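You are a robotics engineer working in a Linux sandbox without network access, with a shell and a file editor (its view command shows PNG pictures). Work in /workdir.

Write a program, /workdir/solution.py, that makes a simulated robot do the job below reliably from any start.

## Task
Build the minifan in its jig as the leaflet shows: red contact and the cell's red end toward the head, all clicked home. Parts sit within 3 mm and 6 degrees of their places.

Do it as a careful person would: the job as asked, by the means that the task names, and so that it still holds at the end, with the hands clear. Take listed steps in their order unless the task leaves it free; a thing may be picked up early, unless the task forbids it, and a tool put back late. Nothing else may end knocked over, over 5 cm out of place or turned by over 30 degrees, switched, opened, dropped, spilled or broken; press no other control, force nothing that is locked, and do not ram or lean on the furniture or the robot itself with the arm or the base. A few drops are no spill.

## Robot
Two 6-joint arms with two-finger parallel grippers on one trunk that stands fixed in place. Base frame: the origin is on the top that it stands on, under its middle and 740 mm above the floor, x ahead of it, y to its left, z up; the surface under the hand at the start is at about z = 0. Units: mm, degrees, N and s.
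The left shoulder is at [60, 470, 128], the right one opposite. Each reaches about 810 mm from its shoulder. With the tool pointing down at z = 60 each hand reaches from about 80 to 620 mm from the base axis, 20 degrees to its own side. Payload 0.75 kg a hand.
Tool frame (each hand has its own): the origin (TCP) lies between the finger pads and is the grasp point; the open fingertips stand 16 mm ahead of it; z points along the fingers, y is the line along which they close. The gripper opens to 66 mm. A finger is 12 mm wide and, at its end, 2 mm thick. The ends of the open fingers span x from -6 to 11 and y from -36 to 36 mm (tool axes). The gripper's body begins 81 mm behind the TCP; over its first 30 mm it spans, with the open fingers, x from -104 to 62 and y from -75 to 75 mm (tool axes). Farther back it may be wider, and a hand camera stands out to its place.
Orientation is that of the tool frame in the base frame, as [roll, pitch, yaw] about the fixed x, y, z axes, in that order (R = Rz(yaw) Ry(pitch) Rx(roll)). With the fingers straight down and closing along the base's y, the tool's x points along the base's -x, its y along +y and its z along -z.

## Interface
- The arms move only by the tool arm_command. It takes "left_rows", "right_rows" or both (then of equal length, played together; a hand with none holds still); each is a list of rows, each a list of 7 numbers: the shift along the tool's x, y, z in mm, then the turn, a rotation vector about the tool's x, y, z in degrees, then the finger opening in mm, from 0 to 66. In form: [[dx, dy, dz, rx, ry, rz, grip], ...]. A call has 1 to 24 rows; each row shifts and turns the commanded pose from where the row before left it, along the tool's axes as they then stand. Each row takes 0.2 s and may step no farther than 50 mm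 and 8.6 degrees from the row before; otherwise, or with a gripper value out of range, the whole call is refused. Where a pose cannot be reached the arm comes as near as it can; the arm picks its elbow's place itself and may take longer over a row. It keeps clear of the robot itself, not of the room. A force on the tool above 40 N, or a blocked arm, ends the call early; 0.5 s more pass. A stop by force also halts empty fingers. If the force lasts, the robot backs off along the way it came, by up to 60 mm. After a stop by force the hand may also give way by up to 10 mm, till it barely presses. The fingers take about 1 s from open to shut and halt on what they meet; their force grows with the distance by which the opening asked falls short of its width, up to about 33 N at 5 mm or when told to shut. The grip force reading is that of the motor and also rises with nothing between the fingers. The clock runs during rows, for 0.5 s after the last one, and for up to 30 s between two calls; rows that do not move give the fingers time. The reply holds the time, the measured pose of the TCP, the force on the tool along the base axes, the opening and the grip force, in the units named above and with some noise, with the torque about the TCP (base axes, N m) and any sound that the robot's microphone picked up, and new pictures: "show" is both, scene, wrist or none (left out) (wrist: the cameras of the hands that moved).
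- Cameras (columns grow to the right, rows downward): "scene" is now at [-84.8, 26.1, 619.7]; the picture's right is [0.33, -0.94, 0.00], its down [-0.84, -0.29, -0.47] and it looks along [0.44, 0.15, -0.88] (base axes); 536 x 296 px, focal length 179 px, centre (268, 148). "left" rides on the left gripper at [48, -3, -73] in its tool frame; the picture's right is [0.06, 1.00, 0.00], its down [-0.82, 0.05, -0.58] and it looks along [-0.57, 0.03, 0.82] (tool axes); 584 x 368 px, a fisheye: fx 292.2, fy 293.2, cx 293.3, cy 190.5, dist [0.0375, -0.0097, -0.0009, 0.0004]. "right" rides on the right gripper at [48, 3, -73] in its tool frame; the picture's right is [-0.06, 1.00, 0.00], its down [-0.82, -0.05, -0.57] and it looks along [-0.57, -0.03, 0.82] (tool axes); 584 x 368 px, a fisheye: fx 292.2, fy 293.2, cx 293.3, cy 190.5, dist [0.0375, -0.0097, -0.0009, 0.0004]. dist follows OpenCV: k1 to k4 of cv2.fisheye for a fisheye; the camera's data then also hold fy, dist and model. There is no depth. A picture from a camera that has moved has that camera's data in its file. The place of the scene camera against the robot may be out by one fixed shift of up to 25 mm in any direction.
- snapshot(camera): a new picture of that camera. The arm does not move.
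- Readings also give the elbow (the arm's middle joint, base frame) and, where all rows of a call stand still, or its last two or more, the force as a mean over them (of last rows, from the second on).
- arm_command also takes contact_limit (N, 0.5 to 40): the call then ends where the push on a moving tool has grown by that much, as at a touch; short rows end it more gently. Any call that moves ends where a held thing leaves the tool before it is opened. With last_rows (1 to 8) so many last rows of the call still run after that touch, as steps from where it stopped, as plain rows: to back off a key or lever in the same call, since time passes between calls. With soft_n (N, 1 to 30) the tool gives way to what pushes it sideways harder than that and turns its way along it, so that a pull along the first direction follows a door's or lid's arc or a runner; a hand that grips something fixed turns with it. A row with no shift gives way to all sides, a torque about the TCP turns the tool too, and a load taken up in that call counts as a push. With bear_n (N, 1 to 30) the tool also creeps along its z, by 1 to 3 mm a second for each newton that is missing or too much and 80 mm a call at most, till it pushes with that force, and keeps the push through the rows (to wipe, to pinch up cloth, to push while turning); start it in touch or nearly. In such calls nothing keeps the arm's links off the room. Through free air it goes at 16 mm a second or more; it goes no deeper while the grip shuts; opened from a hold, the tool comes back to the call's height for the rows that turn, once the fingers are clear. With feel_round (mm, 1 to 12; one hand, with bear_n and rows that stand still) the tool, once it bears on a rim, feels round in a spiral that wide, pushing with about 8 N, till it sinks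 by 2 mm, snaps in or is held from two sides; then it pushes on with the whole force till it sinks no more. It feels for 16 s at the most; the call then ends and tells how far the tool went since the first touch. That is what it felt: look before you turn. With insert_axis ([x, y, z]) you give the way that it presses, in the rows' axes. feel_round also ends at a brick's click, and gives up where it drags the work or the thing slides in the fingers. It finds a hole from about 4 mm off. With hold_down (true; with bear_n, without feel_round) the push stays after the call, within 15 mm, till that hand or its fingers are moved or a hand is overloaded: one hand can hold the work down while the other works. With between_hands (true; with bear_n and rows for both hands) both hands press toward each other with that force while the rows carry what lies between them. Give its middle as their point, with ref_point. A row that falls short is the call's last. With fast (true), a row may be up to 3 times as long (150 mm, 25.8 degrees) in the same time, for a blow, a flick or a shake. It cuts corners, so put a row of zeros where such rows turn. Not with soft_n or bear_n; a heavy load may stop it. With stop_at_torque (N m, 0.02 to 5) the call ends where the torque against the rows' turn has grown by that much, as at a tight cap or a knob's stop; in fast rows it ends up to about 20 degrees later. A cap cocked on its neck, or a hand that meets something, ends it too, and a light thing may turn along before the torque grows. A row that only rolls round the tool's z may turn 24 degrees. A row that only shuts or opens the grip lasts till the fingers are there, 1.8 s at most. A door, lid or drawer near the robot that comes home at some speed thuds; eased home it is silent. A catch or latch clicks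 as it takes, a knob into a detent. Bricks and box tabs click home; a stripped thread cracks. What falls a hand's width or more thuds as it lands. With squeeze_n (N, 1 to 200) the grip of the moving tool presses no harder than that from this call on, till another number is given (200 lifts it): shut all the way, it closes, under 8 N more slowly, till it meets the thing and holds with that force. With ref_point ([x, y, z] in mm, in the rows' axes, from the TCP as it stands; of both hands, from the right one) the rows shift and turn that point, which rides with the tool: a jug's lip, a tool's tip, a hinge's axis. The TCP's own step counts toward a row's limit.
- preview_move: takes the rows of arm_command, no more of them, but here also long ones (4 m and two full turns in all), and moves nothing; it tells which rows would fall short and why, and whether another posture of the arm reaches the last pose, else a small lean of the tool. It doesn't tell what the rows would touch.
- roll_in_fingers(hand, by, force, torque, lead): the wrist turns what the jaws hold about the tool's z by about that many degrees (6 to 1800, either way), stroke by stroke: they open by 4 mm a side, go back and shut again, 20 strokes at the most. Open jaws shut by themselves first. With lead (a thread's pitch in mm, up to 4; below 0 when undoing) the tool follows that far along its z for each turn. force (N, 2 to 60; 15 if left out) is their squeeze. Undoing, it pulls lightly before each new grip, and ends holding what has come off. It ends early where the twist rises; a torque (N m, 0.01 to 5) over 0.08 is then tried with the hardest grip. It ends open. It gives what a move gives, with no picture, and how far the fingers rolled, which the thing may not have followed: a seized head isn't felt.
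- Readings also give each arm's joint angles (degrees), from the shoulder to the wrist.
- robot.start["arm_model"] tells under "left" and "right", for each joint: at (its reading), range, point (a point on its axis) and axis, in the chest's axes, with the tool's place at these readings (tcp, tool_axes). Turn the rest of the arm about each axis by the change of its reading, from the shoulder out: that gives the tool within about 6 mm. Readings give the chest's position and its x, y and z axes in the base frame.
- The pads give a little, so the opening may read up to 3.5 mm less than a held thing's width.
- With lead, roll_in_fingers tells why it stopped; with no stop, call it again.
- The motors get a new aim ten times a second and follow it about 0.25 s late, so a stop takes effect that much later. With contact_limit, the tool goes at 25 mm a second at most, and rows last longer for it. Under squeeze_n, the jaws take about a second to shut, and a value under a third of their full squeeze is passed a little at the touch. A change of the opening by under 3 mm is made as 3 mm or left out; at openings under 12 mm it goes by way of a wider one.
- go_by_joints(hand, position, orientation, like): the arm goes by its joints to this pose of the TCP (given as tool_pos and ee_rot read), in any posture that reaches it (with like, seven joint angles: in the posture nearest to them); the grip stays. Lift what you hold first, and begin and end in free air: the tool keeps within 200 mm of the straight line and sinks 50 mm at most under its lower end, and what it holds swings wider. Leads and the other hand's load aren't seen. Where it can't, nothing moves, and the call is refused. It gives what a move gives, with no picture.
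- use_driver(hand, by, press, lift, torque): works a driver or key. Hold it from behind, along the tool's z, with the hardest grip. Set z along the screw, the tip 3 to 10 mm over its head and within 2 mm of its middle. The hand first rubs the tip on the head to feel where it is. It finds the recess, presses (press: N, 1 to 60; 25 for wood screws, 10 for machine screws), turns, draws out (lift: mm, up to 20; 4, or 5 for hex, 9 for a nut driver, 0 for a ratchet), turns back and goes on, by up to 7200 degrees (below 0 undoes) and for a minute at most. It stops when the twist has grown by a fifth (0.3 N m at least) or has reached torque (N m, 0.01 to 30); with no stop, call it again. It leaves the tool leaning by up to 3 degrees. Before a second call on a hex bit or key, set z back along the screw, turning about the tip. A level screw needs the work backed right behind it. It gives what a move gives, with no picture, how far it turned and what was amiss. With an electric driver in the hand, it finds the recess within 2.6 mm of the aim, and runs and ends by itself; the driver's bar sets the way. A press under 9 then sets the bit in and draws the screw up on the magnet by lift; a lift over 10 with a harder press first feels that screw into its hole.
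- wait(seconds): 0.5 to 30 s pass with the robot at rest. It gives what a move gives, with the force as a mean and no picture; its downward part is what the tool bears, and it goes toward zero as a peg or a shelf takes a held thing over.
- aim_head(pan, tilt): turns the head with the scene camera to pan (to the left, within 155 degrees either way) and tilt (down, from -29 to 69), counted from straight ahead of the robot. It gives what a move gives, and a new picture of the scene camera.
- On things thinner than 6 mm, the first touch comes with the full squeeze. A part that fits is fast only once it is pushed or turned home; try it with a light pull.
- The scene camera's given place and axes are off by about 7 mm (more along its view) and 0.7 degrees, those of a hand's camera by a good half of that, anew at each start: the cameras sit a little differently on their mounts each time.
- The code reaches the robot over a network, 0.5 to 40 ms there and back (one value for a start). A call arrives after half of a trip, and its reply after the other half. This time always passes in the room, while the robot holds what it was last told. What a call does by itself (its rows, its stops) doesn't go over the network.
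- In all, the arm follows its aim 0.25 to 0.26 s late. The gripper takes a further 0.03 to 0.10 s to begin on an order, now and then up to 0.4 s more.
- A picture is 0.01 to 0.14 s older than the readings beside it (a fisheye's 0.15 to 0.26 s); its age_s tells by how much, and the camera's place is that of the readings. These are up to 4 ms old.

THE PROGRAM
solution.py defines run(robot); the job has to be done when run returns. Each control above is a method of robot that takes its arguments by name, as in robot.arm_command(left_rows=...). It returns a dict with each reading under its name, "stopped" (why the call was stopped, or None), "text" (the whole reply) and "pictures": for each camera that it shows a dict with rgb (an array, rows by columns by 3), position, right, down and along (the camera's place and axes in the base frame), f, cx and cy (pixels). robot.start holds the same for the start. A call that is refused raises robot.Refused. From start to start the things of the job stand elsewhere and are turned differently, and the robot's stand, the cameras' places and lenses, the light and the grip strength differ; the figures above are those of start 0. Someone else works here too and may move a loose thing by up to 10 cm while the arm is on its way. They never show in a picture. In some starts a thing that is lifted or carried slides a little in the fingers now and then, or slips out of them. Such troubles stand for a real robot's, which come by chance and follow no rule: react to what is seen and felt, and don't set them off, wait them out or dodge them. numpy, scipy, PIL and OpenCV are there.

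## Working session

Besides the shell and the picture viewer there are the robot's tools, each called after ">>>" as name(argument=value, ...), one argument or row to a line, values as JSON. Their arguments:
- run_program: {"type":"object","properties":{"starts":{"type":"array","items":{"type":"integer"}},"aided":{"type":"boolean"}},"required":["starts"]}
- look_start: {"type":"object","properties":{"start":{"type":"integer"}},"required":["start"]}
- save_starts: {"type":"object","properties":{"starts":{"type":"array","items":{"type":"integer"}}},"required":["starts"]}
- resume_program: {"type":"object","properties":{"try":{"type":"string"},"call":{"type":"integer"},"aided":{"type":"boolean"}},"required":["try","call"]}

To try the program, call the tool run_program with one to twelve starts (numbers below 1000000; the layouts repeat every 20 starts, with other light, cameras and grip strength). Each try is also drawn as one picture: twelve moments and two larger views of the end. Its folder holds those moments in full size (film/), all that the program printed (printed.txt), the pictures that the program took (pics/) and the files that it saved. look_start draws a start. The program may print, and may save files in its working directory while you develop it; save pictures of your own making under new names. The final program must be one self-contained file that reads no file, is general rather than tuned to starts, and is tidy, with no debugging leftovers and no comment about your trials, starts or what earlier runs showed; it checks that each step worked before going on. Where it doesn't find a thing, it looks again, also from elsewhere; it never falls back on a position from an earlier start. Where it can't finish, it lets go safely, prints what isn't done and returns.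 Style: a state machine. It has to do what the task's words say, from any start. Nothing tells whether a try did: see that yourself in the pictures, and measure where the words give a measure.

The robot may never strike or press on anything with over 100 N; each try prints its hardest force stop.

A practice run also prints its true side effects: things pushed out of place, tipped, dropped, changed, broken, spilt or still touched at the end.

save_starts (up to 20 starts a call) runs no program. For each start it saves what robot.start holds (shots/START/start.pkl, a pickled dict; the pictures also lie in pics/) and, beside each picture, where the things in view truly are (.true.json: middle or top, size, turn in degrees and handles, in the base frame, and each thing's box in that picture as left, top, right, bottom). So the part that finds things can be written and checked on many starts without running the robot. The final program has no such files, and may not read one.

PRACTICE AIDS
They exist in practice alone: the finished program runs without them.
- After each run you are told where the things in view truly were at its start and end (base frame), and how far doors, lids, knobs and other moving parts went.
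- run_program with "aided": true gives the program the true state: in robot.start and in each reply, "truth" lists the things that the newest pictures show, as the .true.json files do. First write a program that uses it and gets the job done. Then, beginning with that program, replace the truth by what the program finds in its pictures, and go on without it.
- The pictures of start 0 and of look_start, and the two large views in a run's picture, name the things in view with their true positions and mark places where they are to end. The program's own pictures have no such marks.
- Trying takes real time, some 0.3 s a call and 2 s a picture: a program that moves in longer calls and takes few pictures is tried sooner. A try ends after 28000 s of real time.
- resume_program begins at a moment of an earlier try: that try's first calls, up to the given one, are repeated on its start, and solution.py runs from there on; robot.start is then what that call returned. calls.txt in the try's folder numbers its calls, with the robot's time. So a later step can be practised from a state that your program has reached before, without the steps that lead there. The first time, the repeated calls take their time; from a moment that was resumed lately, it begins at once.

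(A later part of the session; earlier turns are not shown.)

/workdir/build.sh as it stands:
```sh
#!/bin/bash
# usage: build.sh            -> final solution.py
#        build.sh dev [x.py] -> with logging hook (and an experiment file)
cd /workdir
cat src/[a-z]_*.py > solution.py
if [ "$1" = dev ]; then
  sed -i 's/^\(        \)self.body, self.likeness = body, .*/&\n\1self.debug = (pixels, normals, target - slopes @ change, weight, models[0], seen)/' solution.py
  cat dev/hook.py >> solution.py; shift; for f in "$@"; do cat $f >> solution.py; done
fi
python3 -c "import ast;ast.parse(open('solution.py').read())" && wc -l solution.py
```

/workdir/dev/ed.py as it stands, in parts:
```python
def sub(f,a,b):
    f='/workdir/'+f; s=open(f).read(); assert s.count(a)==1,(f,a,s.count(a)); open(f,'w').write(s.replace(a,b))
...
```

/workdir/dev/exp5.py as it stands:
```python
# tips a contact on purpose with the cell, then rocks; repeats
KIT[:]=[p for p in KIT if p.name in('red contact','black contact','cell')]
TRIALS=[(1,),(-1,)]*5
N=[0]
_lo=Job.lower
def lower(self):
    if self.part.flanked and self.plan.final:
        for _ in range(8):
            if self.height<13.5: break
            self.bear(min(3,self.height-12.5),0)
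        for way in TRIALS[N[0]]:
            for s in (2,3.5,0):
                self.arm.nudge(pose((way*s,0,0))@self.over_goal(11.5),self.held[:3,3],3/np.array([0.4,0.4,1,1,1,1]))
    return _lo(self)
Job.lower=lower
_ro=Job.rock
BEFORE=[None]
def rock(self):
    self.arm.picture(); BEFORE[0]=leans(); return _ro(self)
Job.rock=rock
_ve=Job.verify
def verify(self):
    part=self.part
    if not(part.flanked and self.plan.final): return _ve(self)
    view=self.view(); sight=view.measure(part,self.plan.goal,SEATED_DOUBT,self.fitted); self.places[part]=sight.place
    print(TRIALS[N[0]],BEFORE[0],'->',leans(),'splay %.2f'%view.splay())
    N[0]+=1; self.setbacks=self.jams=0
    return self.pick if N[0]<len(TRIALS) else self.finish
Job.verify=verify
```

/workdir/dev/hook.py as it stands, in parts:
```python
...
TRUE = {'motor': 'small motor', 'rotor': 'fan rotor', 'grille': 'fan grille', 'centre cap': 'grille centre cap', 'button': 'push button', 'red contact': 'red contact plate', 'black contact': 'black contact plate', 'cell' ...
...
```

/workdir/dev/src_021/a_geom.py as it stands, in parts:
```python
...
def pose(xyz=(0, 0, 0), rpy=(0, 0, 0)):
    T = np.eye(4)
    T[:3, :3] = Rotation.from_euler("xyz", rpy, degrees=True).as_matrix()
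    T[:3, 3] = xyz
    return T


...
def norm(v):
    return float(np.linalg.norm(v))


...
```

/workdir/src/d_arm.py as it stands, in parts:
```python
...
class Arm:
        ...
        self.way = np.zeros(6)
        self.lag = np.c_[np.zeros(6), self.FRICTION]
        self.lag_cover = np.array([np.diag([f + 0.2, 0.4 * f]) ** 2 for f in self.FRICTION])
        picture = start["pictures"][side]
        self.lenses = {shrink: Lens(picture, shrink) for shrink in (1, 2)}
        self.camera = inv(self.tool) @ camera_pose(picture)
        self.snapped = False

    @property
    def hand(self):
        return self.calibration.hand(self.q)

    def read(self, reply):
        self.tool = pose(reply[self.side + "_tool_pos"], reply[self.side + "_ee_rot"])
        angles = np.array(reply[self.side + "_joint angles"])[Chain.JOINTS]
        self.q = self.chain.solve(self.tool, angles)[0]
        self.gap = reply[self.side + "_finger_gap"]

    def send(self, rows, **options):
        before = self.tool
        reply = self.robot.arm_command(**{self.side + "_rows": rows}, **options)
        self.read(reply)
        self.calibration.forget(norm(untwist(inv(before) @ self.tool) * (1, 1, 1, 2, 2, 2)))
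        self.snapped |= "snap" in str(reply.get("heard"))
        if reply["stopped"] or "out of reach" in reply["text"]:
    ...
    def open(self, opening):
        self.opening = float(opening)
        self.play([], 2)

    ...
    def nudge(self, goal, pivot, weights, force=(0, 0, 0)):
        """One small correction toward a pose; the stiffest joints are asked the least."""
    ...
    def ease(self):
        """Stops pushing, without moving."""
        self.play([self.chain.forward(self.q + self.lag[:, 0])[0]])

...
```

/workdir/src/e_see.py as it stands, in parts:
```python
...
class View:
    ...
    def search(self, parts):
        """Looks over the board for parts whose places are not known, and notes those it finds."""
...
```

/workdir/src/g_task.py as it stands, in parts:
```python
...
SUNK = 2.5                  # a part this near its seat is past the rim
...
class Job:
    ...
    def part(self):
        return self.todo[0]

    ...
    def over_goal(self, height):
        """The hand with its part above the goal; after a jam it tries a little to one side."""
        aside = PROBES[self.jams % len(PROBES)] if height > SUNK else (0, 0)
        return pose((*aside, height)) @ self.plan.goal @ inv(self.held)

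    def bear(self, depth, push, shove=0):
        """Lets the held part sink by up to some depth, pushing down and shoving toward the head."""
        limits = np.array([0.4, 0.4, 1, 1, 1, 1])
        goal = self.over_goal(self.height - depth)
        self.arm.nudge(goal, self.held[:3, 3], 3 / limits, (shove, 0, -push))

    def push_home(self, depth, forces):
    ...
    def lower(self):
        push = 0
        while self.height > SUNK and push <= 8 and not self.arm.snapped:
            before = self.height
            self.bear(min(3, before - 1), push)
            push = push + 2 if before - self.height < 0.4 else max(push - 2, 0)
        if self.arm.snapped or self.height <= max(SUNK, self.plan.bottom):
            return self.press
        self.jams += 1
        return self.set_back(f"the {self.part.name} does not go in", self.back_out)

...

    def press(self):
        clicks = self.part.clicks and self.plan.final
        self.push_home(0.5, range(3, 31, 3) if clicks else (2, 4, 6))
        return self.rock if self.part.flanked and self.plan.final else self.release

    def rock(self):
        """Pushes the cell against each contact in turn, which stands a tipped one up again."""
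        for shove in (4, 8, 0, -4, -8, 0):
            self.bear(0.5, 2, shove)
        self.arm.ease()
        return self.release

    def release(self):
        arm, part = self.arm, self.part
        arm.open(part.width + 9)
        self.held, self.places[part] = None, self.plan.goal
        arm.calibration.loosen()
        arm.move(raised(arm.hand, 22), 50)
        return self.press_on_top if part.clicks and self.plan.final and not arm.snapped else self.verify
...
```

```bash
cd /workdir; for r in 142 121 123; do grep -B14 "splay" runs/023_start$r/log.txt | grep -E "bear 0.5 2 -?[48]|splay|bear 0.5 2 0" | awk '{ if ($3=="splay") print " => " $0; else printf "%s:%s/%s ", $6, $8=="["?$9:substr($8,2), $8=="["?$11:$10 }'; done; grep -m3 -B14 "splay" runs/023_start142/log.txt | tail -32 | cut -c1-200
```

```text
0.0:1.51/-0.58 4.0:1.88/-1.04 8.0:1.97/-1.12 0.0:1.72/-1.02 -4.0:0.54/-0.96 -8.0:0.41/-1.03 0.0:0.9/-1.02  =>  188.6 #174    splay 0.74 TRUE [0, 0]
0.0:-0.44/1.22 4.0:1.36/0.5 8.0:1.25/0.53 0.0:1.2/0.53 -4.0:1.15/0.52 -8.0:0.04/0.46 0.0:-0.02/0.49  =>  227.9 #223    splay 2.53 TRUE [0, 8]
0.0:1.18/1.17 4.0:1.31/0.09 8.0:1.61/0.37 0.0:1.16/0.54 -4.0:0.18/0.42 -8.0:0.08/0.42 0.0:0.02/0.34  =>  261.5 #263    splay 2.79 TRUE [0, 8]
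0.0:-0.14/0.18 4.0:0.85/-0.01 8.0:1.74/0.2 0.0:1.65/0.08 -4.0:0.02/-0.03 -8.0:-0.17/-0.05 0.0:0.42/-0.16  =>  308.2 #321    splay 2.65 TRUE [0, 8]
0.0:1.61/0.15 4.0:1.93/0.21 8.0:1.98/0.22 0.0:1.94/0.1 -4.0:1.44/0.18 -8.0:-0.03/0.32 0.0:0.26/0.04  =>  342.2 #362    splay 2.71 TRUE [0, 8]
0.0:0.43/1.17 4.0:2.34/1.66 8.0:2.33/1.67 0.0:1.24/2.55 -4.0:-1.37/0.89 -8.0:-1.46/0.56 0.0:-1.34/0.73  =>  377.6 #405    splay 1.15 TRUE [0, 0]
0.0:-0.65/2.28 4.0:2.08/1.78 8.0:2.66/1.4 0.0:2.03/1.21 -4.0:1.68/1.1 -8.0:1.21/1.05 0.0:1.11/1.05  =>  423.6 #463    splay 1.02 TRUE [0, 0]
0.0:0.04/1.03 4.0:0.8/-0.1 8.0:2.02/0.13 0.0:2.08/-0.22 -4.0:1.39/-0.23 -8.0:-0.49/-0.27 0.0:-0.25/-0.29  =>  458.4 #505    splay 0.55 TRUE [0, 0]
0.0:0.89/0.75 4.0:1.33/-0.05 8.0:2.26/-0.01 0.0:2.26/-0.02 -4.0:1.13/-0.13 -8.0:-0.29/0.02 0.0:0.05/0.02  =>  494.2 #548    splay 1.40 TRUE [0, 0]
0.0:0.92/1.35 4.0:1./1.03 8.0:2.33/1.12 0.0:2.1/0.98 -4.0:1.06/1.16 -8.0:-0.11/0.71 0.0:-0.17/0.62  =>  534.9 #598    splay 1.18 TRUE [0, 0]
0.0:-0.57/-0.29 4.0:0.19/-0.81 8.0:2.16/-0.57 0.0:1.09/-0.39 -4.0:0.73/-0.23 -8.0:-0.61/-0.71 0.0:-0.74/-0.67  =>  159.8 #134    splay 1.33 TRUE [0, 0]
0.0:0.79/2.57 4.0:2.01/6.58 8.0:2.06/4.48 0.0:0.53/3.59 -4.0:-1.4/3.04 -8.0:-1.44/2.45 0.0:0.59/3.8  =>  204.0 #188    splay 0.98 TRUE [0, 0]
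0.0:1.4/0.78 4.0:2.06/6.9 8.0:2.38/8.13 0.0:1.33/6.44 -4.0:-1.68/5.47 -8.0:-1.96/7.47 0.0:-0.16/12.58  =>  246.2 #240    splay 1.45 TRUE [0, 0]
0.0:0.73/0.45 4.0:2.24/1.01 8.0:2.35/0.98 0.0:2.01/0.39 -4.0:1.97/0.36 -8.0:1.9/0.32 0.0:1.89/0.32  =>  284.6 #286    splay 3.13 TRUE [0, 8]
0.0:0.34/1.43 4.0:1.31/0.66 8.0:1.31/0.76 0.0:1.25/0.81 -4.0:0.25/1.15 -8.0:-2.19/1.64 0.0:-1.57/1.13  =>  322.1 #332    splay 1.28 TRUE [0, 0]
0.0:0.33/1.41 4.0:1.78/0.64 8.0:1.83/0.78 0.0:1.84/0.68 -4.0:1.71/0.5 -8.0:1.6/0.49 0.0:1.6/0.59  =>  354.5 #370    splay 2.84 TRUE [0, 8]
0.0:-1.75/0.59 4.0:0./0.39 8.0:1.4/0.85 0.0:1.36/0.53 -4.0:1.29/0.58 -8.0:-0.42/0.23 0.0:-0.43/0.29  =>  394.1 #418    splay 1.46 TRUE [0, 0]
0.0:0.47/2. 4.0:1.43/1.11 8.0:1.86/0.93 0.0:1.84/0.8 -4.0:1.8/0.78 -8.0:0.02/0.96 0.0:-0.11/1.03  =>  432.4 #464    splay 1.29 TRUE [0, 0]
0.0:-0.41/0.57 4.0:0.19/0.54 8.0:1.52/0.61 0.0:1.49/0.59 -4.0:1.42/0.55 -8.0:1.19/0.48 0.0:0.75/0.36  =>  471.8 #512    splay 1.13 TRUE [0, 0]
0.0:-0.82/0.21 4.0:1.47/0.16 8.0:1.39/0.33 0.0:1.35/0.31 -4.0:1.28/0.27 -8.0:0.2/0.11 0.0:0.05/0.13  =>  505.2 #552    splay 1.00 TRUE [0, 0]
0.0:-1.18/1.13 4.0:1.03/1.06 8.0:1.27/0.55 0.0:1.19/0.04 -4.0:1.13/0.02 -8.0:0.43/-0.23 0.0:-0.01/-0.23  =>  183.6 #155    splay 1.19 TRUE [0, 0]
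0.0:1.28/0.67 4.0:1.65/5.13 8.0:1.57/4.5 0.0:1.19/0.8 -4.0:1.19/0.61 -8.0:1.22/0.6 0.0:1.42/0.64  =>  232.8 #214    splay 0.77 TRUE [0, 0]
0.0:0.02/0.41 4.0:0.98/0.11 8.0:1.29/0.23 0.0:1.14/0.29 -4.0:0.48/0.43 -8.0:-0.24/0.11 0.0:-0.21/0.13  =>  277.1 #267    splay 2.61 TRUE [0, 8]
0.0:0.48/0.87 4.0:1.05/0.01 8.0:1.05/0.13 0.0:1.14/0.04 -4.0:1.08/0.02 -8.0:-1.71/0.09 0.0:-1.14/-0.06  =>  312.3 #309    splay 1.12 TRUE [0, 0]
0.0:1.03/0.76 4.0:0.96/1.11 8.0:1.69/0.96 0.0:1.75/0.87 -4.0:1.47/0.97 -8.0:-0.29/0.87 0.0:0.52/1.13  =>  356.1 #362    splay 2.40 TRUE [0, 8]
0.0:-0.13/0. 4.0:1.77/0.83 8.0:1.69/-0.53 0.0:1.72/-0.72 -4.0:1.41/-0.75 -8.0:-0.11/-0.93 0.0:-0.04/-0.69  =>  399.2 #413    splay 0.79 TRUE [0, 0]
0.0:0.31/1.55 4.0:1.38/0.34 8.0:1.41/0.35 0.0:1.38/0.34 -4.0:1.07/0.31 -8.0:0.66/0.38 0.0:0.7/0.3  =>  431.8 #451    splay 1.27 TRUE [0, 0]
0.0:0.92/0.43 4.0:1.14/0.43 8.0:1.14/0.51 0.0:1.12/0.49 -4.0:1.02/0.39 -8.0:-2.24/0.81 0.0:0.17/0.61  =>  472.6 #500    splay 1.41 TRUE [0, 0]
0.0:0.75/0.1 4.0:1.87/-0.14 8.0:1.99/-0.19 0.0:2.02/-0.19 -4.0:1.62/-0.21 -8.0:-1.29/-0.16 0.0:-1.2/-0.35  =>  520.1 #556    splay 1.06 TRUE [0, 0]
0.0:0.22/1.65 4.0:2.01/0.38 8.0:1.95/0.48 0.0:1.9/0.28 -4.0:1.86/0.27 -8.0:-0.85/0.38 0.0:-0.69/0.36  =>  564.1 #608    splay 1.08 TRUE [0, 0]
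--
 216.9 #209       bear 0.5 2 0.0 off [-0.44 -0.8   1.22 -0.08 -0.13 -0.22] F [-1.3  0.2  4.7]
 217.7 #210       bear 0.5 4 0.0 off [-0.48 -0.51  0.32  0.11 -0.24 -0.07] F [ 0.7  2.  12.5]
 218.4 #211       bear 0.5 6 0.0 off [-0.48 -0.51  0.32  0.11 -0.24 -0.07] F [-0.6  0.1 11.8]
 219.1 #212 rock cell
 220.6 #214       bear 0.5 2 4.0 off [ 1.36  0.8   0.5   0.4  -0.34 -0.09] F [-3.2 -6.7 -0.7]
 221.3 #215       bear 0.5 2 8.0 off [ 1.25  1.31  0.53  0.11 -0.53  0.13] F [ -7.5 -10.3   1.6]
 222.0 #216       bear 0.5 2 0.0 off [ 1.2   0.44  0.53  0.02 -0.43 -0.09] F [2.6 8.2 8.9]
 222.8 #217       bear 0.5 2 -4.0 off [ 1.15  0.46  0.52  0.02 -0.33  0.01] F [2.8 3.9 8. ]
 223.5 #218       bear 0.5 2 -8.0 off [ 0.04 -0.2   0.46  0.13  0.17 -0.07] F [4.6 6.5 9. ]
 224.2 #219       bear 0.5 2 0.0 off [-0.02 -1.12  0.49 -0.17  0.07 -0.15] F [-1.1 -2.4  3.8]
 224.9 #220 release cell
 227.2 #222    move right [-123.77   -1.42   33.15] miss [ 0.6   0.21  2.62  0.08 -0.22  0.01] q [  68.   40.   61.  -14.   73. -109.]
 227.2 #222 verify cell
 227.9 #223    see jig 0.79/917 dhand [-0.2   0.59 -0.14 -0.08  0.07  0.07] cell 0.70/153 d [-0.07 -0.18  0.47  0.06 -0.75 -0.81] at [-124.5    -0.18    3.07    0.06   -0.75   -0.81] TRUE [-124   -1] 
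 227.9 #223    splay 2.53 TRUE [0, 8]
--
 250.5 #249       bear 0.5 2 0.0 off [ 1.18 -0.72  1.17 -0.06 -0.01  0.02] F [-1.8 -6.2  3.7]
 251.2 #250       bear 0.5 4 0.0 off [ 0.79 -0.36  0.15  0.13 -0.02 -0.03] F [0.3 1.1 8.1]
 252.0 #251       bear 0.5 6 0.0 off [ 0.69 -0.4   0.16  0.04 -0.02 -0.06] F [0.7 0.7 8.8]
 252.7 #252 rock cell
 254.2 #254       bear 0.5 2 4.0 off [ 1.31  0.05  0.09  0.13 -0.52  0.17] F [ 0.5  2.9 10.2]
 254.9 #255       bear 0.5 2 8.0 off [ 1.61  1.49  0.37  0.51 -0.73  0.08] F [-3.3 -2.8  2.6]
 255.7 #256       bear 0.5 2 0.0 off [ 1.16 -0.1   0.54  0.14 -0.21  0.37] F [-2.  -4.5  2.3]
 256.4 #257       bear 0.5 2 -4.0 off [ 0.18 -0.43  0.42  0.14 -0.02  0.07] F [3.2 5.4 8.1]
 257.1 #258       bear 0.5 2 -8.0 off [ 0.08 -0.43  0.42  0.14 -0.02  0.07] F [4.1 5.2 7.8]
 257.8 #259       bear 0.5 2 0.0 off [ 0.02 -0.69  0.34  0.04 -0.12 -0.06] F [3.8 7.9 7.6]
 258.6 #260 release cell
 260.8 #262    move right [-123.46   -1.03   32.84] miss [-0.05 -1.03  0.69 -0.02 -0.11 -0.01] q [  68.   40.   61.  -14.   72. -109.]
 260.8 #262 verify cell
 261.5 #263    see jig 0.79/923 dhand [-0.29 -0.13 -0.38 -0.05  0.11  0.07] cell 0.74/160 d [ 0.07 -0.61  0.11  0.19 -1.07 -0.45] at [-124.32   -0.58    2.71    0.19   -1.07   -0.45] TRUE [-124   -1] 
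 261.5 #263    splay 2.79 TRUE [0, 8]
```

```bash
cd /workdir
cp dev/src_021/d_arm.py src/d_arm.py; cd dev; python3 - <<'E'
from ed import *
sub('src/g_task.py','''    def bear(self, depth, push, shove=0):
        """Lets the held part sink by up to some depth, pushing down and shoving toward the head."""
        limits = np.array([0.4, 0.4, 1, 1, 1, 1])
        goal = self.over_goal(self.height - depth)
        self.arm.nudge(goal, self.held[:3, 3], 3 / limits, (shove, 0, -push))
''','''    def bear(self, depth, push, shift=0):
        """Lets the held part sink by up to some depth, pushing with a force if it cannot."""
        limits = np.array([0.4, 0.4, 1, 1, 1, 1])
        goal = pose((shift, 0, 0)) @ self.over_goal(self.height - depth)
        self.arm.nudge(goal, self.held[:3, 3], 3 / limits, push)
''')
sub('src/g_task.py','''        return self.rock if self.part.flanked and self.plan.final else self.release

    def rock(self):
        """Pushes the cell against each contact in turn, which stands a tipped one up again."""
        for shove in (4, 8, 0, -4, -8, 0):
            self.bear(0.5, 2, shove)
        self.arm.ease()
        return self.release
''','''        return self.release
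''')
sub('src/g_task.py','''    def press(self):
''','''    def rock(self):
        """Pushes the cell against each contact's foot, which stands a tipped one up again."""
        for way in (1, -1):
            for shift in range(2, 9, 2):
                self.bear(self.height - 1, 0, way * shift)
                if way * self.offset[0] > 1.2 and self.height < 4:
                    break
        for _ in range(2):
            self.bear(self.height, 0)
        return self.press

    def press(self):
''')
sub('src/g_task.py','''max(SUNK, self.plan.bottom):
            return self.press
''','''max(SUNK, self.plan.bottom):
            return self.rock if self.part.flanked and self.plan.final else self.press
''')
sub('src/g_task.py','''    @property
    def height(self):
        """How far the held part is above its goal."""
        return (self.arm.hand @ self.held)[2, 3] - self.plan.goal[2, 3]
''','''    @property
    def offset(self):
        """How far the held part is from its goal, along the jig's axes."""
        return (self.arm.hand @ self.held)[:3, 3] - self.plan.goal[:3, 3]

    @property
    def height(self):
        return self.offset[2]
''')
E
cd ..; ./build.sh dev dev/exp5.py
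```

```text
1666 solution.py
```

>>> run_program(
  starts=[123,142,121,125],
  aided=true,
)

```text
start 123: the program ran to its end; ended at 557 s after 588 calls; force stops 0; side effects: none; picture: runs/024_start123/film.png
truly, at the start (base frame, mm): small motor middle [360.0, 195.0, 34.0], turned -90.0 degrees; circuit board middle [275.0, 195.0, 29.0], turned -90.0 degrees; red contact plate middle [330.0, -50.0, 30.0], turned -90.0 degrees; black contact plate middle [330.0, -130.0, 30.0], turned -90.0 degrees; battery cell middle [445.0, -230.0, 30.0], turned -90.0 degrees; strap eye middle [310.0, -220.0, 28.0], turned -90.0 degrees; motor clamp middle [350.0, 275.0, 29.0], turned -90.0 degrees; fan rotor middle [463.0, 228.0, 29.0], turned -90.0 degrees; fan grille middle [453.0, 365.0, 40.0], turned -90.0 degrees; grille centre cap middle [335.0, 360.0, 27.0], turned -90.0 degrees; push button middle [270.0, 275.0, 27.0], turned -90.0 degrees; switch cover middle [470.0, -45.0, 31.0], turned -90.0 degrees; battery lid middle [447.0, -137.0, 31.0], turned -90.0 degrees; minifan shell middle [384.0, 75.0, 29.0], turned -90.0 degrees; minifan jig board middle [375.0, 75.0, 14.0], turned -90.0 degrees; minifan leaflet middle [640.0, 75.0, 133.0], turned -90.0 degrees
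truly, at the end (base frame, mm): small motor middle [360.0, 195.0, 34.0], turned -90.0 degrees; circuit board middle [275.0, 195.0, 29.0], turned -90.0 degrees; red contact plate middle [357.0, 75.0, 32.0], turned -90.0 degrees; black contact plate middle [286.0, 75.0, 32.0], turned -90.0 degrees; battery cell middle [321.0, 75.0, 32.0], turned -89.0 degrees; strap eye middle [310.0, -220.0, 28.0], turned -90.0 degrees; motor clamp middle [350.0, 275.0, 29.0], turned -90.0 degrees; fan rotor middle [463.0, 228.0, 29.0], turned -90.0 degrees; fan grille middle [453.0, 365.0, 40.0], turned -90.0 degrees; grille centre cap middle [335.0, 360.0, 27.0], turned -90.0 degrees; push button middle [270.0, 275.0, 27.0], turned -90.0 degrees; switch cover middle [470.0, -45.0, 31.0], turned -90.0 degrees; battery lid middle [447.0, -137.0, 31.0], turned -90.0 degrees; folded yellow t-shirt middle [315.0, -472.0, 31.0], turned -89.0 degrees; folded yellow t-shirt middle [325.0, -468.0, 10.0], turned -91.0 degrees; minifan shell middle [383.0, 75.0, 29.0], turned -90.0 degrees
Setback: the red contact does not go in.
(1,) [0, 0] -> [0, 0] splay 1.14
(-1,) [0, 0] -> [0, 0] splay 0.61
(1,) [7, 0] -> [0, 0] splay 1.21
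(-1,) [0, 8] -> [0, 0] splay 1.33
(1,) [8, 0] -> [0, 0] splay 1.21
(-1,) [0, 0] -> [0, 0] splay 1.01
(1,) [8, 0] -> [0, 0] splay 1.19
(-1,) [0, 8] -> [0, 0] splay 1.16
(1,) [8, 0] -> [0, 0] splay 1.23
(-1,) [0, 8] -> [0, 0] splay 1.20
The minifan is built.

start 142: the program ran to its end; ended at 546 s after 603 calls; force stops 0; side effects: none; picture: runs/024_start142/film.png
truly, at the start (base frame, mm): small motor middle [360.0, 145.0, 34.0], turned -90.0 degrees; circuit board middle [275.0, 145.0, 29.0], turned -90.0 degrees; red contact plate middle [330.0, -100.0, 30.0], turned -90.0 degrees; black contact plate middle [330.0, -180.0, 30.0], turned -90.0 degrees; battery cell middle [445.0, -280.0, 30.0], turned -90.0 degrees; strap eye middle [310.0, -270.0, 28.0], turned -90.0 degrees; motor clamp middle [350.0, 225.0, 29.0], turned -90.0 degrees; fan rotor middle [463.0, 178.0, 29.0], turned -90.0 degrees; fan grille middle [453.0, 315.0, 40.0], turned -90.0 degrees; grille centre cap middle [335.0, 310.0, 27.0], turned -90.0 degrees; push button middle [270.0, 225.0, 27.0], turned -90.0 degrees; switch cover middle [470.0, -95.0, 31.0], turned -90.0 degrees; battery lid middle [447.0, -187.0, 31.0], turned -90.0 degrees; minifan shell middle [384.0, 25.0, 29.0], turned -90.0 degrees; minifan jig board middle [375.0, 25.0, 14.0], turned -90.0 degrees; minifan leaflet middle [640.0, 25.0, 133.0], turned -90.0 degrees
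truly, at the end (base frame, mm): small motor middle [360.0, 145.0, 34.0], turned -90.0 degrees; circuit board middle [275.0, 145.0, 29.0], turned -90.0 degrees; red contact plate middle [357.0, 25.0, 32.0], turned -90.0 degrees; black contact plate middle [286.0, 24.0, 32.0], turned -90.0 degrees; battery cell middle [321.0, 25.0, 32.0], turned -90.0 degrees; strap eye middle [310.0, -270.0, 28.0], turned -90.0 degrees; motor clamp middle [350.0, 225.0, 29.0], turned -90.0 degrees; fan rotor middle [463.0, 178.0, 29.0], turned -90.0 degrees; fan grille middle [453.0, 315.0, 40.0], turned -90.0 degrees; grille centre cap middle [335.0, 310.0, 27.0], turned -90.0 degrees; push button middle [270.0, 225.0, 27.0], turned -90.0 degrees; switch cover middle [470.0, -95.0, 31.0], turned -90.0 degrees; battery lid middle [447.0, -187.0, 31.0], turned -90.0 degrees; folded yellow t-shirt middle [315.0, -522.0, 31.0], turned -89.0 degrees; folded yellow t-shirt middle [325.0, -518.0, 10.0], turned -91.0 degrees
(1,) [8, 8] -> [0, 0] splay 1.42
(-1,) [0, 0] -> [0, 0] splay 1.26
(1,) [0, 0] -> [0, 0] splay 1.32
(-1,) [2, 8] -> [0, 0] splay 1.20
(1,) [2, 0] -> [0, 0] splay 1.21
(-1,) [0, 0] -> [0, 0] splay 0.95
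(1,) [0, 3] -> [0, 0] splay 1.28
(-1,) [0, 5] -> [0, 0] splay 1.28
(1,) [0, 0] -> [0, 0] splay 1.24
(-1,) [0, 8] -> [0, 0] splay 1.00
The minifan is built.

start 121: the program ran to its end; ended at 503 s after 538 calls; force stops 0; side effects: none; picture: runs/024_start121/film.png
truly, at the start (base frame, mm): small motor middle [360.0, 195.0, 34.0], turned -90.0 degrees; circuit board middle [275.0, 195.0, 29.0], turned -90.0 degrees; red contact plate middle [330.0, -50.0, 30.0], turned -90.0 degrees; black contact plate middle [330.0, -130.0, 30.0], turned -90.0 degrees; battery cell middle [445.0, -230.0, 30.0], turned -90.0 degrees; strap eye middle [310.0, -220.0, 28.0], turned -90.0 degrees; motor clamp middle [350.0, 275.0, 29.0], turned -90.0 degrees; fan rotor middle [463.0, 228.0, 29.0], turned -90.0 degrees; fan grille middle [453.0, 365.0, 40.0], turned -90.0 degrees; grille centre cap middle [335.0, 360.0, 27.0], turned -90.0 degrees; push button middle [270.0, 275.0, 27.0], turned -90.0 degrees; switch cover middle [470.0, -45.0, 31.0], turned -90.0 degrees; battery lid middle [447.0, -137.0, 31.0], turned -90.0 degrees; minifan shell middle [384.0, 75.0, 29.0], turned -90.0 degrees; minifan jig board middle [375.0, 75.0, 14.0], turned -90.0 degrees; minifan leaflet middle [640.0, 57.0, 133.0], turned -90.0 degrees
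truly, at the end (base frame, mm): small motor middle [360.0, 195.0, 34.0], turned -90.0 degrees; circuit board middle [275.0, 195.0, 29.0], turned -90.0 degrees; red contact plate middle [357.0, 76.0, 32.0], turned -90.0 degrees; black contact plate middle [287.0, 75.0, 32.0], turned -90.0 degrees; battery cell middle [321.0, 76.0, 32.0], turned -89.0 degrees; strap eye middle [310.0, -220.0, 28.0], turned -90.0 degrees; motor clamp middle [350.0, 275.0, 29.0], turned -90.0 degrees; fan rotor middle [463.0, 228.0, 29.0], turned -90.0 degrees; fan grille middle [453.0, 365.0, 40.0], turned -90.0 degrees; grille centre cap middle [335.0, 360.0, 27.0], turned -90.0 degrees; push button middle [270.0, 275.0, 27.0], turned -90.0 degrees; switch cover middle [470.0, -45.0, 31.0], turned -90.0 degrees; battery lid middle [447.0, -137.0, 31.0], turned -90.0 degrees; folded yellow t-shirt middle [315.0, -472.0, 31.0], turned -89.0 degrees; folded yellow t-shirt middle [325.0, -468.0, 10.0], turned -91.0 degrees; minifan shell middle [384.0, 76.0, 29.0], turned -90.0 degrees
(1,) [8, 0] -> [0, 0] splay 1.76
(-1,) [0, 0] -> [0, 0] splay 1.41
(1,) [0, 0] -> [0, 0] splay 1.07
(-1,) [0, 0] -> [0, 0] splay 1.57
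(1,) [0, 0] -> [0, 0] splay 1.70
(-1,) [0, 8] -> [0, 0] splay 1.58
(1,) [0, 0] -> [0, 0] splay 1.45
(-1,) [0, 0] -> [0, 0] splay 1.36
(1,) [9, 8] -> [0, 0] splay 1.44
(-1,) [8, 0] -> [0, 0] splay 1.45
The minifan is built.

start 125: the program ran to its end; ended at 950 s after 775 calls; force stops 0; side effects: none; picture: runs/024_start125/film.png
truly, at the start (base frame, mm): small motor middle [360.0, 195.0, 34.0], turned -90.0 degrees; circuit board middle [275.0, 195.0, 29.0], turned -90.0 degrees; red contact plate middle [330.0, -50.0, 30.0], turned -90.0 degrees; black contact plate middle [330.0, -130.0, 30.0], turned -90.0 degrees; battery cell middle [445.0, -230.0, 30.0], turned -90.0 degrees; strap eye middle [310.0, -220.0, 28.0], turned -90.0 degrees; motor clamp middle [350.0, 275.0, 29.0], turned -90.0 degrees; fan rotor middle [463.0, 228.0, 29.0], turned -90.0 degrees; fan grille middle [453.0, 365.0, 40.0], turned -90.0 degrees; grille centre cap middle [335.0, 360.0, 27.0], turned -90.0 degrees; push button middle [270.0, 275.0, 27.0], turned -90.0 degrees; switch cover middle [470.0, -45.0, 31.0], turned -90.0 degrees; battery lid middle [447.0, -137.0, 31.0], turned -90.0 degrees; minifan shell middle [384.0, 75.0, 29.0], turned -90.0 degrees; minifan jig board middle [375.0, 75.0, 14.0], turned -90.0 degrees; minifan leaflet middle [640.0, 75.0, 133.0], turned -90.0 degrees
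truly, at the end (base frame, mm): small motor middle [360.0, 195.0, 34.0], turned -90.0 degrees; circuit board middle [275.0, 195.0, 29.0], turned -90.0 degrees; red contact plate middle [357.0, 75.0, 32.0], turned -90.0 degrees; black contact plate middle [287.0, 74.0, 32.0], turned -90.0 degrees; battery cell middle [323.0, 75.0, 32.0], turned -91.0 degrees; strap eye middle [310.0, -220.0, 28.0], turned -90.0 degrees; motor clamp middle [350.0, 275.0, 29.0], turned -90.0 degrees; fan rotor middle [463.0, 228.0, 29.0], turned -90.0 degrees; fan grille middle [453.0, 365.0, 40.0], turned -90.0 degrees; grille centre cap middle [335.0, 360.0, 27.0], turned -90.0 degrees; push button middle [270.0, 275.0, 27.0], turned -90.0 degrees; switch cover middle [470.0, -45.0, 31.0], turned -90.0 degrees; battery lid middle [447.0, -137.0, 31.0], turned -90.0 degrees; folded yellow t-shirt middle [315.0, -472.0, 31.0], turned -89.0 degrees; folded yellow t-shirt middle [325.0, -468.0, 10.0], turned -91.0 degrees; minifan shell middle [384.0, 75.0, 29.0], turned -90.0 degrees
Setback: the red contact does not go in.
(1,) [8, 0] -> [0, 0] splay 1.29
(-1,) [0, 6] -> [0, 0] splay 1.18
(1,) [0, 8] -> [0, 0] splay 1.34
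(-1,) [0, 0] -> [0, 0] splay 1.34
(1,) [0, 0] -> [0, 0] splay 1.53
(-1,) [0, 0] -> [0, 0] splay 1.12
(1,) [9, 0] -> [0, 0] splay 1.32
Setback: stopped in row 3 (right hand): the held thing left the tool; the commanded pose is now the measured one.
Setback: the cell is not to be seen.
Setback: the cell is not to be seen.
Setback: the cell is not to be seen.
Setback: the cell is not to be seen.
Setback: the cell is not to be seen.
Setback: the cell is not to be seen.
Setback: the cell is not to be seen.
Setback: the cell is not to be seen.
Setback: the cell is not to be seen.
Setback: the cell is not to be seen.
Not fitted: cell.
```

```bash
cd /workdir
grep -B6 -A3 -m1 "left the tool" runs/024_start125/log.txt | cut -c1-200; python3 - <<'E'
import pickle,glob,numpy as np
for run in ('024_start125','022_start120','015_start36'):
    log=pickle.load(open(f'runs/{run}/log.pkl','rb'))[0]
    k=[i for i,l in enumerate(log) if l[2].get('stopped')][0]
    for i in range(k-3,k+1): print(run,i+1,log[i][2]['t'],log[i][2]['right_tool_pos'],log[i][2]['right_finger_gap'],log[i][2]['right_gripper_force'],len(log[i][1]['right_rows']),log[i][2].get('heard'))
# any readings with a slack grip while told shut
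for f in sorted(glob.glob('runs/0*/log.pkl')):
    if f<'runs/014': continue
    log=pickle.load(open(f,'rb'))[0]
    for i,l in enumerate(log):
        if not isinstance(l[1],dict): continue
        for s in ('left','right'):
            r=l[1].get(s+'_rows')
            if r and r[-1][6]==0 and l[2][s+'_gripper_force']<15: print(f[5:-8],i+1,s,l[2][s+'_finger_gap'],l[2][s+'_gripper_force'],len(r))
E
```

```text
 428.4 #442    settle True 0 [ 0.69 -0.43 -0.27 -0.07 -0.06 -0.1 ] -> [ 0.69 -0.43 -0.27 -0.07 -0.06 -0.1 ]
 429.1 #443    see jig 0.85/1200 dhand [-0.17  0.16  0.32 -0.03 -0.09 -0.03] cell 0.74/168 d [ 0.16 -0.24 -0.    0.   -0.    0.77] at [-124.26   -0.45    3.3     0.13   -0.52   -0.06] TRUE [-125    0]
 430.3 #444    move right [-124.34   -0.47   13.3 ] miss [ 1.1   0.26  1.22 -0.16  0.08 -0.14] q [  70.   54.   41.  -20.   82. -106.]
 430.3 #444    settle True 0 [ 1.08  0.2   1.2  -0.16  0.08 -0.14] -> [ 1.08  0.2   1.2  -0.16  0.08 -0.14]
 431.1 #445    see jig 0.85/1208 dhand [ 0.25 -0.09 -0.12  0.04 -0.13 -0.04] cell 0.65/176 d [-0.07 -0.03 -0.04 -0.   -0.01  0.04] at [-124.32   -0.47    3.26    0.13   -0.54   -0.01] TRUE [-125    0]
 431.1 #445    settle True 0 [ 0.57  0.23 -0.54 -0.28  0.2  -0.09] -> [ 0.57  0.23 -0.54 -0.28  0.2  -0.09]
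 433.6 #447    !! stopped in row 3 (right hand): the held thing left the tool; the commanded pose is now the measured one {'stopped in row 3 (right hand)': 'the held thing left the tool; the commanded
 433.6 #447 STOPPED stopped in row 3 (right hand): the held thing left the tool; the commanded pose is now the measured one
 433.6 #447 recover cell
 435.2 #448 find_part cell
024_start125 444 430.3 [321.2, 60.6, 45.2] 32.5 0.0 2 None
024_start125 445 431.1 [321.4, 60.6, 45.5] 32.5 0.2 1 None
024_start125 446 432.7 [322.0, 60.4, 50.0] 14.3 31.9 2 None
024_start125 447 433.6 [322.4, 61.0, 65.3] 0.0 25.3 3 None
022_start120 189 213.5 [322.3, 58.2, 42.8] 16.4 32.8 2 None
022_start120 190 214.4 [321.0, 57.8, 51.9] 16.4 32.8 2 None
022_start120 191 215.4 [319.5, 59.2, 100.6] 17.7 0.0 2 None
022_start120 192 216.6 [319.0, 60.7, 109.7] 0.0 22.4 1 None
015_start36 393 478.9 [436.9, -235.1, 41.4] 31.8 0.1 1 None
015_start36 394 479.7 [436.3, -234.8, 41.9] 31.8 0.0 1 None
015_start36 395 481.1 [435.9, -234.6, 41.9] 16.5 33.7 2 None
015_start36 396 482.9 [435.8, -234.3, 54.4] 0.0 25.5 3 None
015_start20 391 right 25.8 0.0 2
015_start22 204 left 11.7 0.1 2
016_start20 86 left 33.4 0.2 2
018_start102 153 left 24.8 0.6 3
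021_start121 297 left 39.9 0.5 2
021_start127 310 right 39.7 0.8 2
021_start146 101 left 25.5 0.4 2
021_start146 143 left 25.3 0.7 2
022_start120 191 right 17.7 0.0 2
023_start142 413 right 17.1 0.3 2
023_start142 414 right 17.4 0.6 2
024_start123 411 right 17.6 0.1 2
```

```bash
cd /workdir; python3 - <<'E'
import glob,re,numpy as np,collections
n=collections.Counter(); runs=0; hit=collections.Counter()
for f in sorted(glob.glob('runs/0*/log.txt')):
    if f<'runs/015' or '020_' in f: continue
    runs+=1; state=None; part=None; ds=[]
    def flush():
        if ds:
            n[part]+=1
            if max(d for d,_ in ds)>2.0: print(f[5:-8],part,ds); hit[f[5:-8]]+=1
        ds.clear()
    for l in open(f):
        m=re.match(r'\s*[\d.]+ #\d+ ([a-z_]+) (.*)',l)
        if m:
            if m.group(1) in('pick','finish'): flush()
            state,part=(m.group(1),m.group(2)); continue
        m=re.search(r' at \[(.*?)\] TRUE .* z(-?\d+) yaw\S+ tilt(\d+)',l)
        if m and state=='align':
            ds.append((round(float(m.group(1).split()[2])-int(m.group(2)),1),int(m.group(3))))
print(runs,n,len(hit))
E
```

```text
015_start22 black contact [(1.9, 0), (2.2, 1)]
015_start22 battery lid [(3.5, 0), (0.4, 1)]
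015_start30 battery lid [(-0.8, 0), (0.0, 0), (3.3, 5), (2.3, 5), (2.5, 4), (2.4, 4), (1.5, 3), (1.8, 3)]
015_start35 switch cover [(2.5, 2), (1.9, 2)]
015_start36 grille [(2.4, 3), (2.7, 2)]
015_start36 strap eye [(2.0, 18), (2.1, 18)]
016_start20 rotor [(3.1, 5), (3.4, 5)]
016_start22 strap eye [(2.5, 23), (2.0, 23)]
016_start22 battery lid [(-0.7, 0), (-0.3, 0), (3.2, 5), (0.1, 1)]
019_start112 battery lid [(-0.6, 0), (-0.6, 1), (3.7, 5), (0.6, 2)]
019_start119 black contact [(2.6, 1), (1.9, 0)]
021_start121 switch cover [(2.7, 3), (2.0, 3)]
021_start121 strap eye [(2.6, 2), (2.4, 2)]
021_start121 battery lid [(0.3, 0), (1.1, 1), (3.2, 5), (1.6, 2)]
021_start129 battery lid [(0.2, 0), (0.1, 1), (3.5, 6), (0.5, 1)]
021_start146 grille [(2.6, 2), (2.6, 1)]
022_start121 cell [(1.2, 1), (2.9, 4)]
022_start121 cell [(2.1, 1), (2.7, 2)]
022_start122 cell [(1.3, 1), (2.1, 2)]
022_start122 cell [(2.5, 1), (3.1, 2)]
022_start122 cell [(2.7, 2), (2.2, 2)]
022_start142 cell [(1.9, 2), (2.5, 2)]
022_start142 cell [(1.9, 1), (2.4, 1)]
022_start142 cell [(2.6, 2), (2.6, 2)]
023_start121 cell [(3.5, 3), (3.1, 3)]
023_start121 cell [(4.0, 22), (4.4, 22)]
023_start121 cell [(3.9, 24), (4.2, 24)]
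023_start121 cell [(4.2, 23), (4.4, 23)]
023_start121 cell [(4.3, 23), (6.3, 24)]
023_start121 cell [(4.4, 18), (4.4, 17)]
023_start121 cell [(5.4, 22), (5.6, 22)]
023_start121 cell [(4.3, 23), (3.6, 23)]
023_start122 cell [(1.3, 1), (2.1, 1)]
023_start122 cell [(4.5, 21), (4.4, 21)]
023_start122 cell [(5.4, 22), (5.3, 22)]
023_start122 cell [(5.5, 24), (5.1, 23)]
023_start122 cell [(2.7, 19), (2.9, 19)]
023_start122 cell [(5.0, 23), (4.3, 22)]
023_start122 cell [(4.4, 22), (4.9, 21)]
023_start122 cell [(4.2, 23), (4.1, 23)]
023_start122 cell [(3.3, 23), (4.3, 23)]
023_start123 cell [(2.0, 2), (2.6, 2)]
023_start123 cell [(2.5, 4), (2.6, 3)]
023_start123 cell [(1.8, 1), (2.1, 1)]
023_start123 cell [(2.5, 2), (2.4, 2)]
023_start142 cell [(1.6, 6), (2.1, 5)]
023_start142 cell [(3.0, 2), (3.0, 2)]
023_start142 cell [(2.0, 1), (2.5, 2)]
024_start121 cell [(2.2, 1), (1.6, 1)]
024_start121 cell [(2.1, 0), (2.0, 1)]
024_start121 cell [(5.3, 4), (2.6, 4)]
024_start123 cell [(2.1, 1), (1.9, 2)]
024_start123 cell [(5.3, 3), (5.1, 4)]
024_start125 cell [(1.4, 1), (2.1, 1)]
024_start125 cell [(1.9, 2), (2.2, 2)]
024_start125 cell [(2.0, 1), (2.4, 2)]
024_start125 cell [(2.1, 1), (2.6, 2)]
024_start142 cell [(2.7, 1), (2.2, 2)]
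024_start142 cell [(2.1, 2), (2.1, 2)]
024_start142 cell [(1.8, 2), (2.1, 2)]
024_start142 cell [(2.4, 2), (2.8, 2)]
54 Counter({'cell': 162, 'battery lid': 87, 'switch cover': 69, 'black contact': 57, 'motor clamp': 45, 'rotor': 45, 'grille': 45, 'centre cap': 45, 'circuit board': 45, 'button': 45, 'red contact': 45, 'strap eye': 45, 'motor': 3}) 22
```

```bash
cd /workdir
diff -r dev/src_021 src; python3 - <<'E'
import glob,re,numpy as np,collections
D=collections.defaultdict(list)
seat={'motor':(0,0,2.6),'circuit board':(-68,0,5.3),'red contact':(-89.7,0,2.6),'black contact':(-159.45,0,2.6),'cell':(-124.55,0,2.6),'strap eye':(-179.7,0,2.6)}
for f in sorted(glob.glob('runs/0*/log.txt')):
    if f<'runs/018' or '020_' in f or f>'runs/022': continue
    state=None
    for l in open(f):
        m=re.match(r'\s*[\d.]+ #\d+ ([a-z_]+) (.*)',l)
        if m: state,part=m.groups(); continue
        m=re.search(r' (\d\.\d\d)/\d+ d \[(.*?)\] at \[(.*?)\]',l)
        if m and state=='verify' and part in seat:
            v=np.array(m.group(3).split(),float)
            if np.linalg.norm(v[:2]-seat[part][:2])<10: D[part].append([np.linalg.norm(v[:3]-seat[part]),np.linalg.norm(v[3:5]),abs((v[5]+90)%180-90),float(m.group(1))])
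for p,v in D.items(): v=np.array(v); print(p.ljust(15),len(v),'max',v.max(0).round(2),'min share',v[:,3].min())
E
```

```text
diff -r dev/src_021/b_model.py src/b_model.py
148a149
>     flanked: bool = False     # whether it sits between the contacts, which it may tip as it goes in
196c197
<          "blue", 360, (-124.55, 0, FLOOR), 16.9, (0, 0, 8.5), 18.2),
---
>          "blue", 360, (-124.55, 0, FLOOR), 16.9, (0, 0, 8.5), 18.2, flanked=True),
208a210
> CONTACTS = [part for part in KIT if part.name.endswith("contact")]
diff -r dev/src_021/e_see.py src/e_see.py
8a9
> UPRIGHT_DOUBT = (1, 0.5, 0.2, 0.3, 2, 1)
186a188,196
> 
>     def splay(self):
>         """How much farther apart the tops of the two contacts are than their seats."""
>         spread = 0
>         for part, way in zip(CONTACTS, (1, -1)):
>             half_tipped = pose(part.seat, (0, 4 * way, 0))
>             sight = self.check(part, half_tipped, UPRIGHT_DOUBT, FINE)
>             spread += way * (apply(sight.place, (0, 0, part.top))[0] - part.seat[0])
>         return spread
diff -r dev/src_021/g_task.py src/g_task.py
49a50,54
>     def offset(self):
>         """How far the held part is from its goal, along the jig's axes."""
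>         return (self.arm.hand @ self.held)[:3, 3] - self.plan.goal[:3, 3]
> 
>     @property
51,52c56
<         """How far the held part is above its goal."""
<         return (self.arm.hand @ self.held)[2, 3] - self.plan.goal[2, 3]
---
>         return self.offset[2]
106c110
<     def bear(self, depth, push):
---
>     def bear(self, depth, push, shift=0):
109c113,114
<         self.arm.nudge(self.over_goal(self.height - depth), self.held[:3, 3], 3 / limits, push)
---
>         goal = pose((shift, 0, 0)) @ self.over_goal(self.height - depth)
>         self.arm.nudge(goal, self.held[:3, 3], 3 / limits, push)
218c223
<             return self.press
---
>             return self.rock if self.part.flanked and self.plan.final else self.press
229a235,245
> 
>     def rock(self):
>         """Pushes the cell against each contact's foot, which stands a tipped one up again."""
>         for way in (1, -1):
>             for shift in range(2, 9, 2):
>                 self.bear(self.height - 1, 0, way * shift)
>                 if way * self.offset[0] > 1.2 and self.height < 4:
>                     break
>         for _ in range(2):
>             self.bear(self.height, 0)
>         return self.press
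motor           27 max [2.54 2.72 0.3  1.  ] min share 0.92
circuit board   27 max [1.18 1.44 0.81 0.7 ] min share 0.55
red contact     27 max [1.08 0.3  0.75 1.  ] min share 1.0
black contact   27 max [0.74 0.77 1.12 1.  ] min share 0.92
cell            27 max [1.59 1.67 1.1  0.75] min share 0.55
strap eye       27 max [1.81 4.76 1.07 1.  ] min share 0.8
```

```bash
cd /workdir; for p in "motor" "strap eye"; do grep -h -A1 " verify $p\$" runs/0{18,19,21}*/log.txt | grep see | sed 's/.*dhand \[[^]]*\]//' | cut -c1-170 | head -14; done
```

```text
 motor 0.94/129 d [ 0.28  0.09 -1.1   0.47  1.13 -0.29] at [ 0.13  0.16  1.5   0.47  1.13 -0.29] TRUE [0 0] z3 yaw0 tilt0
 motor 0.98/160 d [ 0.46  0.01 -0.59  0.58  0.79  0.03] at [0.36 0.09 2.01 0.58 0.79 0.03] TRUE [1 0] z3 yaw0 tilt0
 motor 0.97/139 d [ 0.05 -0.28 -1.11  0.46 -0.7   0.11] at [ 0.14 -0.22  1.49  0.46 -0.7   0.11] TRUE [ 0 -1] z3 yaw0 tilt0
 motor 0.99/166 d [ 0.19  0.52  0.5   0.76  1.48 -0.09] at [-0.    0.62  3.1   0.76  1.48 -0.09] TRUE [0 1] z3 yaw0 tilt0
 motor 0.96/139 d [-0.43 -0.26 -0.21  0.08  1.56 -0.13] at [-0.63 -0.25  2.39  0.08  1.56 -0.13] TRUE [ 0 -1] z3 yaw-3 tilt0
 motor 0.98/131 d [-0.34  0.02 -0.32 -0.15  0.37  0.18] at [-0.39 -0.    2.28 -0.15  0.37  0.18] TRUE [-1  0] z3 yaw0 tilt0
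 motor 0.96/130 d [-0.17  0.31 -0.17  1.41 -0.24  0.18] at [-0.14  0.49  2.43  1.41 -0.24  0.18] TRUE [-1  0] z3 yaw1 tilt0
 motor 0.97/129 d [ 0.21 -0.01 -1.09  1.04 -0.24  0.19] at [ 0.24  0.13  1.52  1.04 -0.24  0.19] TRUE [0 0] z3 yaw0 tilt0
 motor 0.96/159 d [ 0.24  0.21  0.1  -0.2   0.45 -0.07] at [ 0.18  0.19  2.7  -0.2   0.45 -0.07] TRUE [1 0] z3 yaw0 tilt0
 motor 0.98/146 d [ 0.12  0.36 -0.07 -0.13  2.72  0.08] at [-0.24  0.34  2.54 -0.13  2.72  0.08] TRUE [1 0] z3 yaw-2 tilt0
 motor 0.93/134 d [ 0.2   0.55 -0.73  1.81  0.56  0.1 ] at [0.13 0.79 1.87 1.81 0.56 0.1 ] TRUE [0 0] z3 yaw-3 tilt0
 motor 0.98/145 d [ 0.34 -0.29  0.35  0.6   1.18 -0.15] at [ 0.19 -0.22  2.96  0.6   1.18 -0.15] TRUE [0 0] z3 yaw0 tilt0
 motor 0.97/149 d [ 0.58 -0.16  0.88  0.86 -0.43  0.02] at [ 0.63 -0.05  3.48  0.86 -0.43  0.02] TRUE [ 1 -1] z3 yaw0 tilt0
 motor 0.92/136 d [-1.2   0.25 -2.02  0.8   2.4  -0.02] at [-1.51  0.36  0.59  0.8   2.4  -0.02] TRUE [-1  0] z3 yaw0 tilt0
 strap eye 0.80/119 d [-0.7  -0.36  0.32  0.   -2.18 -0.3 ] at [-180.03   -0.31    2.55    0.     -2.18   -0.3 ] TRUE [-180   -1] z2 yaw0 tilt0
 strap eye 0.99/145 d [-1.08 -0.27 -0.16  0.09 -4.05  0.28] at [-180.08   -0.3     1.76    0.09   -4.05    0.28] TRUE [-180   -1] z2 yaw0 tilt1
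 strap eye 1.00/163 d [ 0.41  0.34 -1.17 -0.93 -1.43  0.09] at [-179.05    0.16    1.19   -0.93   -1.43    0.09] TRUE [-180    0] z2 yaw0 tilt1
 strap eye 1.00/152 d [-0.74 -0.25 -0.65  0.39 -2.35 -0.36] at [-180.05   -0.12    1.55    0.39   -2.35   -0.36] TRUE [-181   -1] z2 yaw0 tilt1
 strap eye 1.00/161 d [-0.28 -0.29 -0.97  0.06 -2.85  0.31] at [-179.49   -0.34    1.15    0.06   -2.85    0.31] TRUE [-180   -1] z2 yaw0 tilt1
 strap eye 0.97/138 d [-0.68 -0.18 -0.88  0.06 -2.02  0.3 ] at [-180.04   -0.23    1.38    0.06   -2.02    0.3 ] TRUE [-181   -1] z2 yaw0 tilt0
 strap eye 0.99/134 d [-0.33  0.38 -1.05 -0.14 -2.65  0.08] at [-179.58    0.34    1.1    -0.14   -2.65    0.08] TRUE [-180    1] z2 yaw0 tilt1
 strap eye 0.96/134 d [-0.42  0.36 -0.78  0.04 -2.68 -0.14] at [-179.67    0.39    1.36    0.04   -2.68   -0.14] TRUE [-180    1] z2 yaw0 tilt1
 strap eye 1.00/152 d [-0.12  0.09 -0.47 -0.27 -2.88  1.07] at [-179.32   -0.14    1.64   -0.27   -2.88    1.07] TRUE [-180    0] z2 yaw1 tilt1
 strap eye 1.00/148 d [-0.45 -0.07 -1.15 -0.15 -2.66  0.59] at [-179.7    -0.19    1.     -0.15   -2.66    0.59] TRUE [-181   -1] z2 yaw1 tilt1
 strap eye 0.98/160 d [-0.31 -0.17  1.19  0.15 -1.55 -0.17] at [-179.75   -0.11    3.52    0.15   -1.55   -0.17] TRUE [-181   -1] z2 yaw0 tilt0
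 strap eye 0.94/126 d [-0.49  0.03  0.01 -0.06 -3.67  0.44] at [-179.56   -0.06    1.99   -0.06   -3.67    0.44] TRUE [-180    0] z2 yaw0 tilt1
 strap eye 0.86/125 d [-0.83  0.17  0.14  0.22 -2.74  0.1 ] at [-180.06    0.19    2.27    0.22   -2.74    0.1 ] TRUE [-180    0] z2 yaw0 tilt1
 strap eye 0.99/139 d [ 0.    0.71 -0.5  -0.46 -2.52  1.  ] at [-179.27    0.46    1.67   -0.46   -2.52    1.  ] TRUE [-179    1] z2 yaw1 tilt1
```

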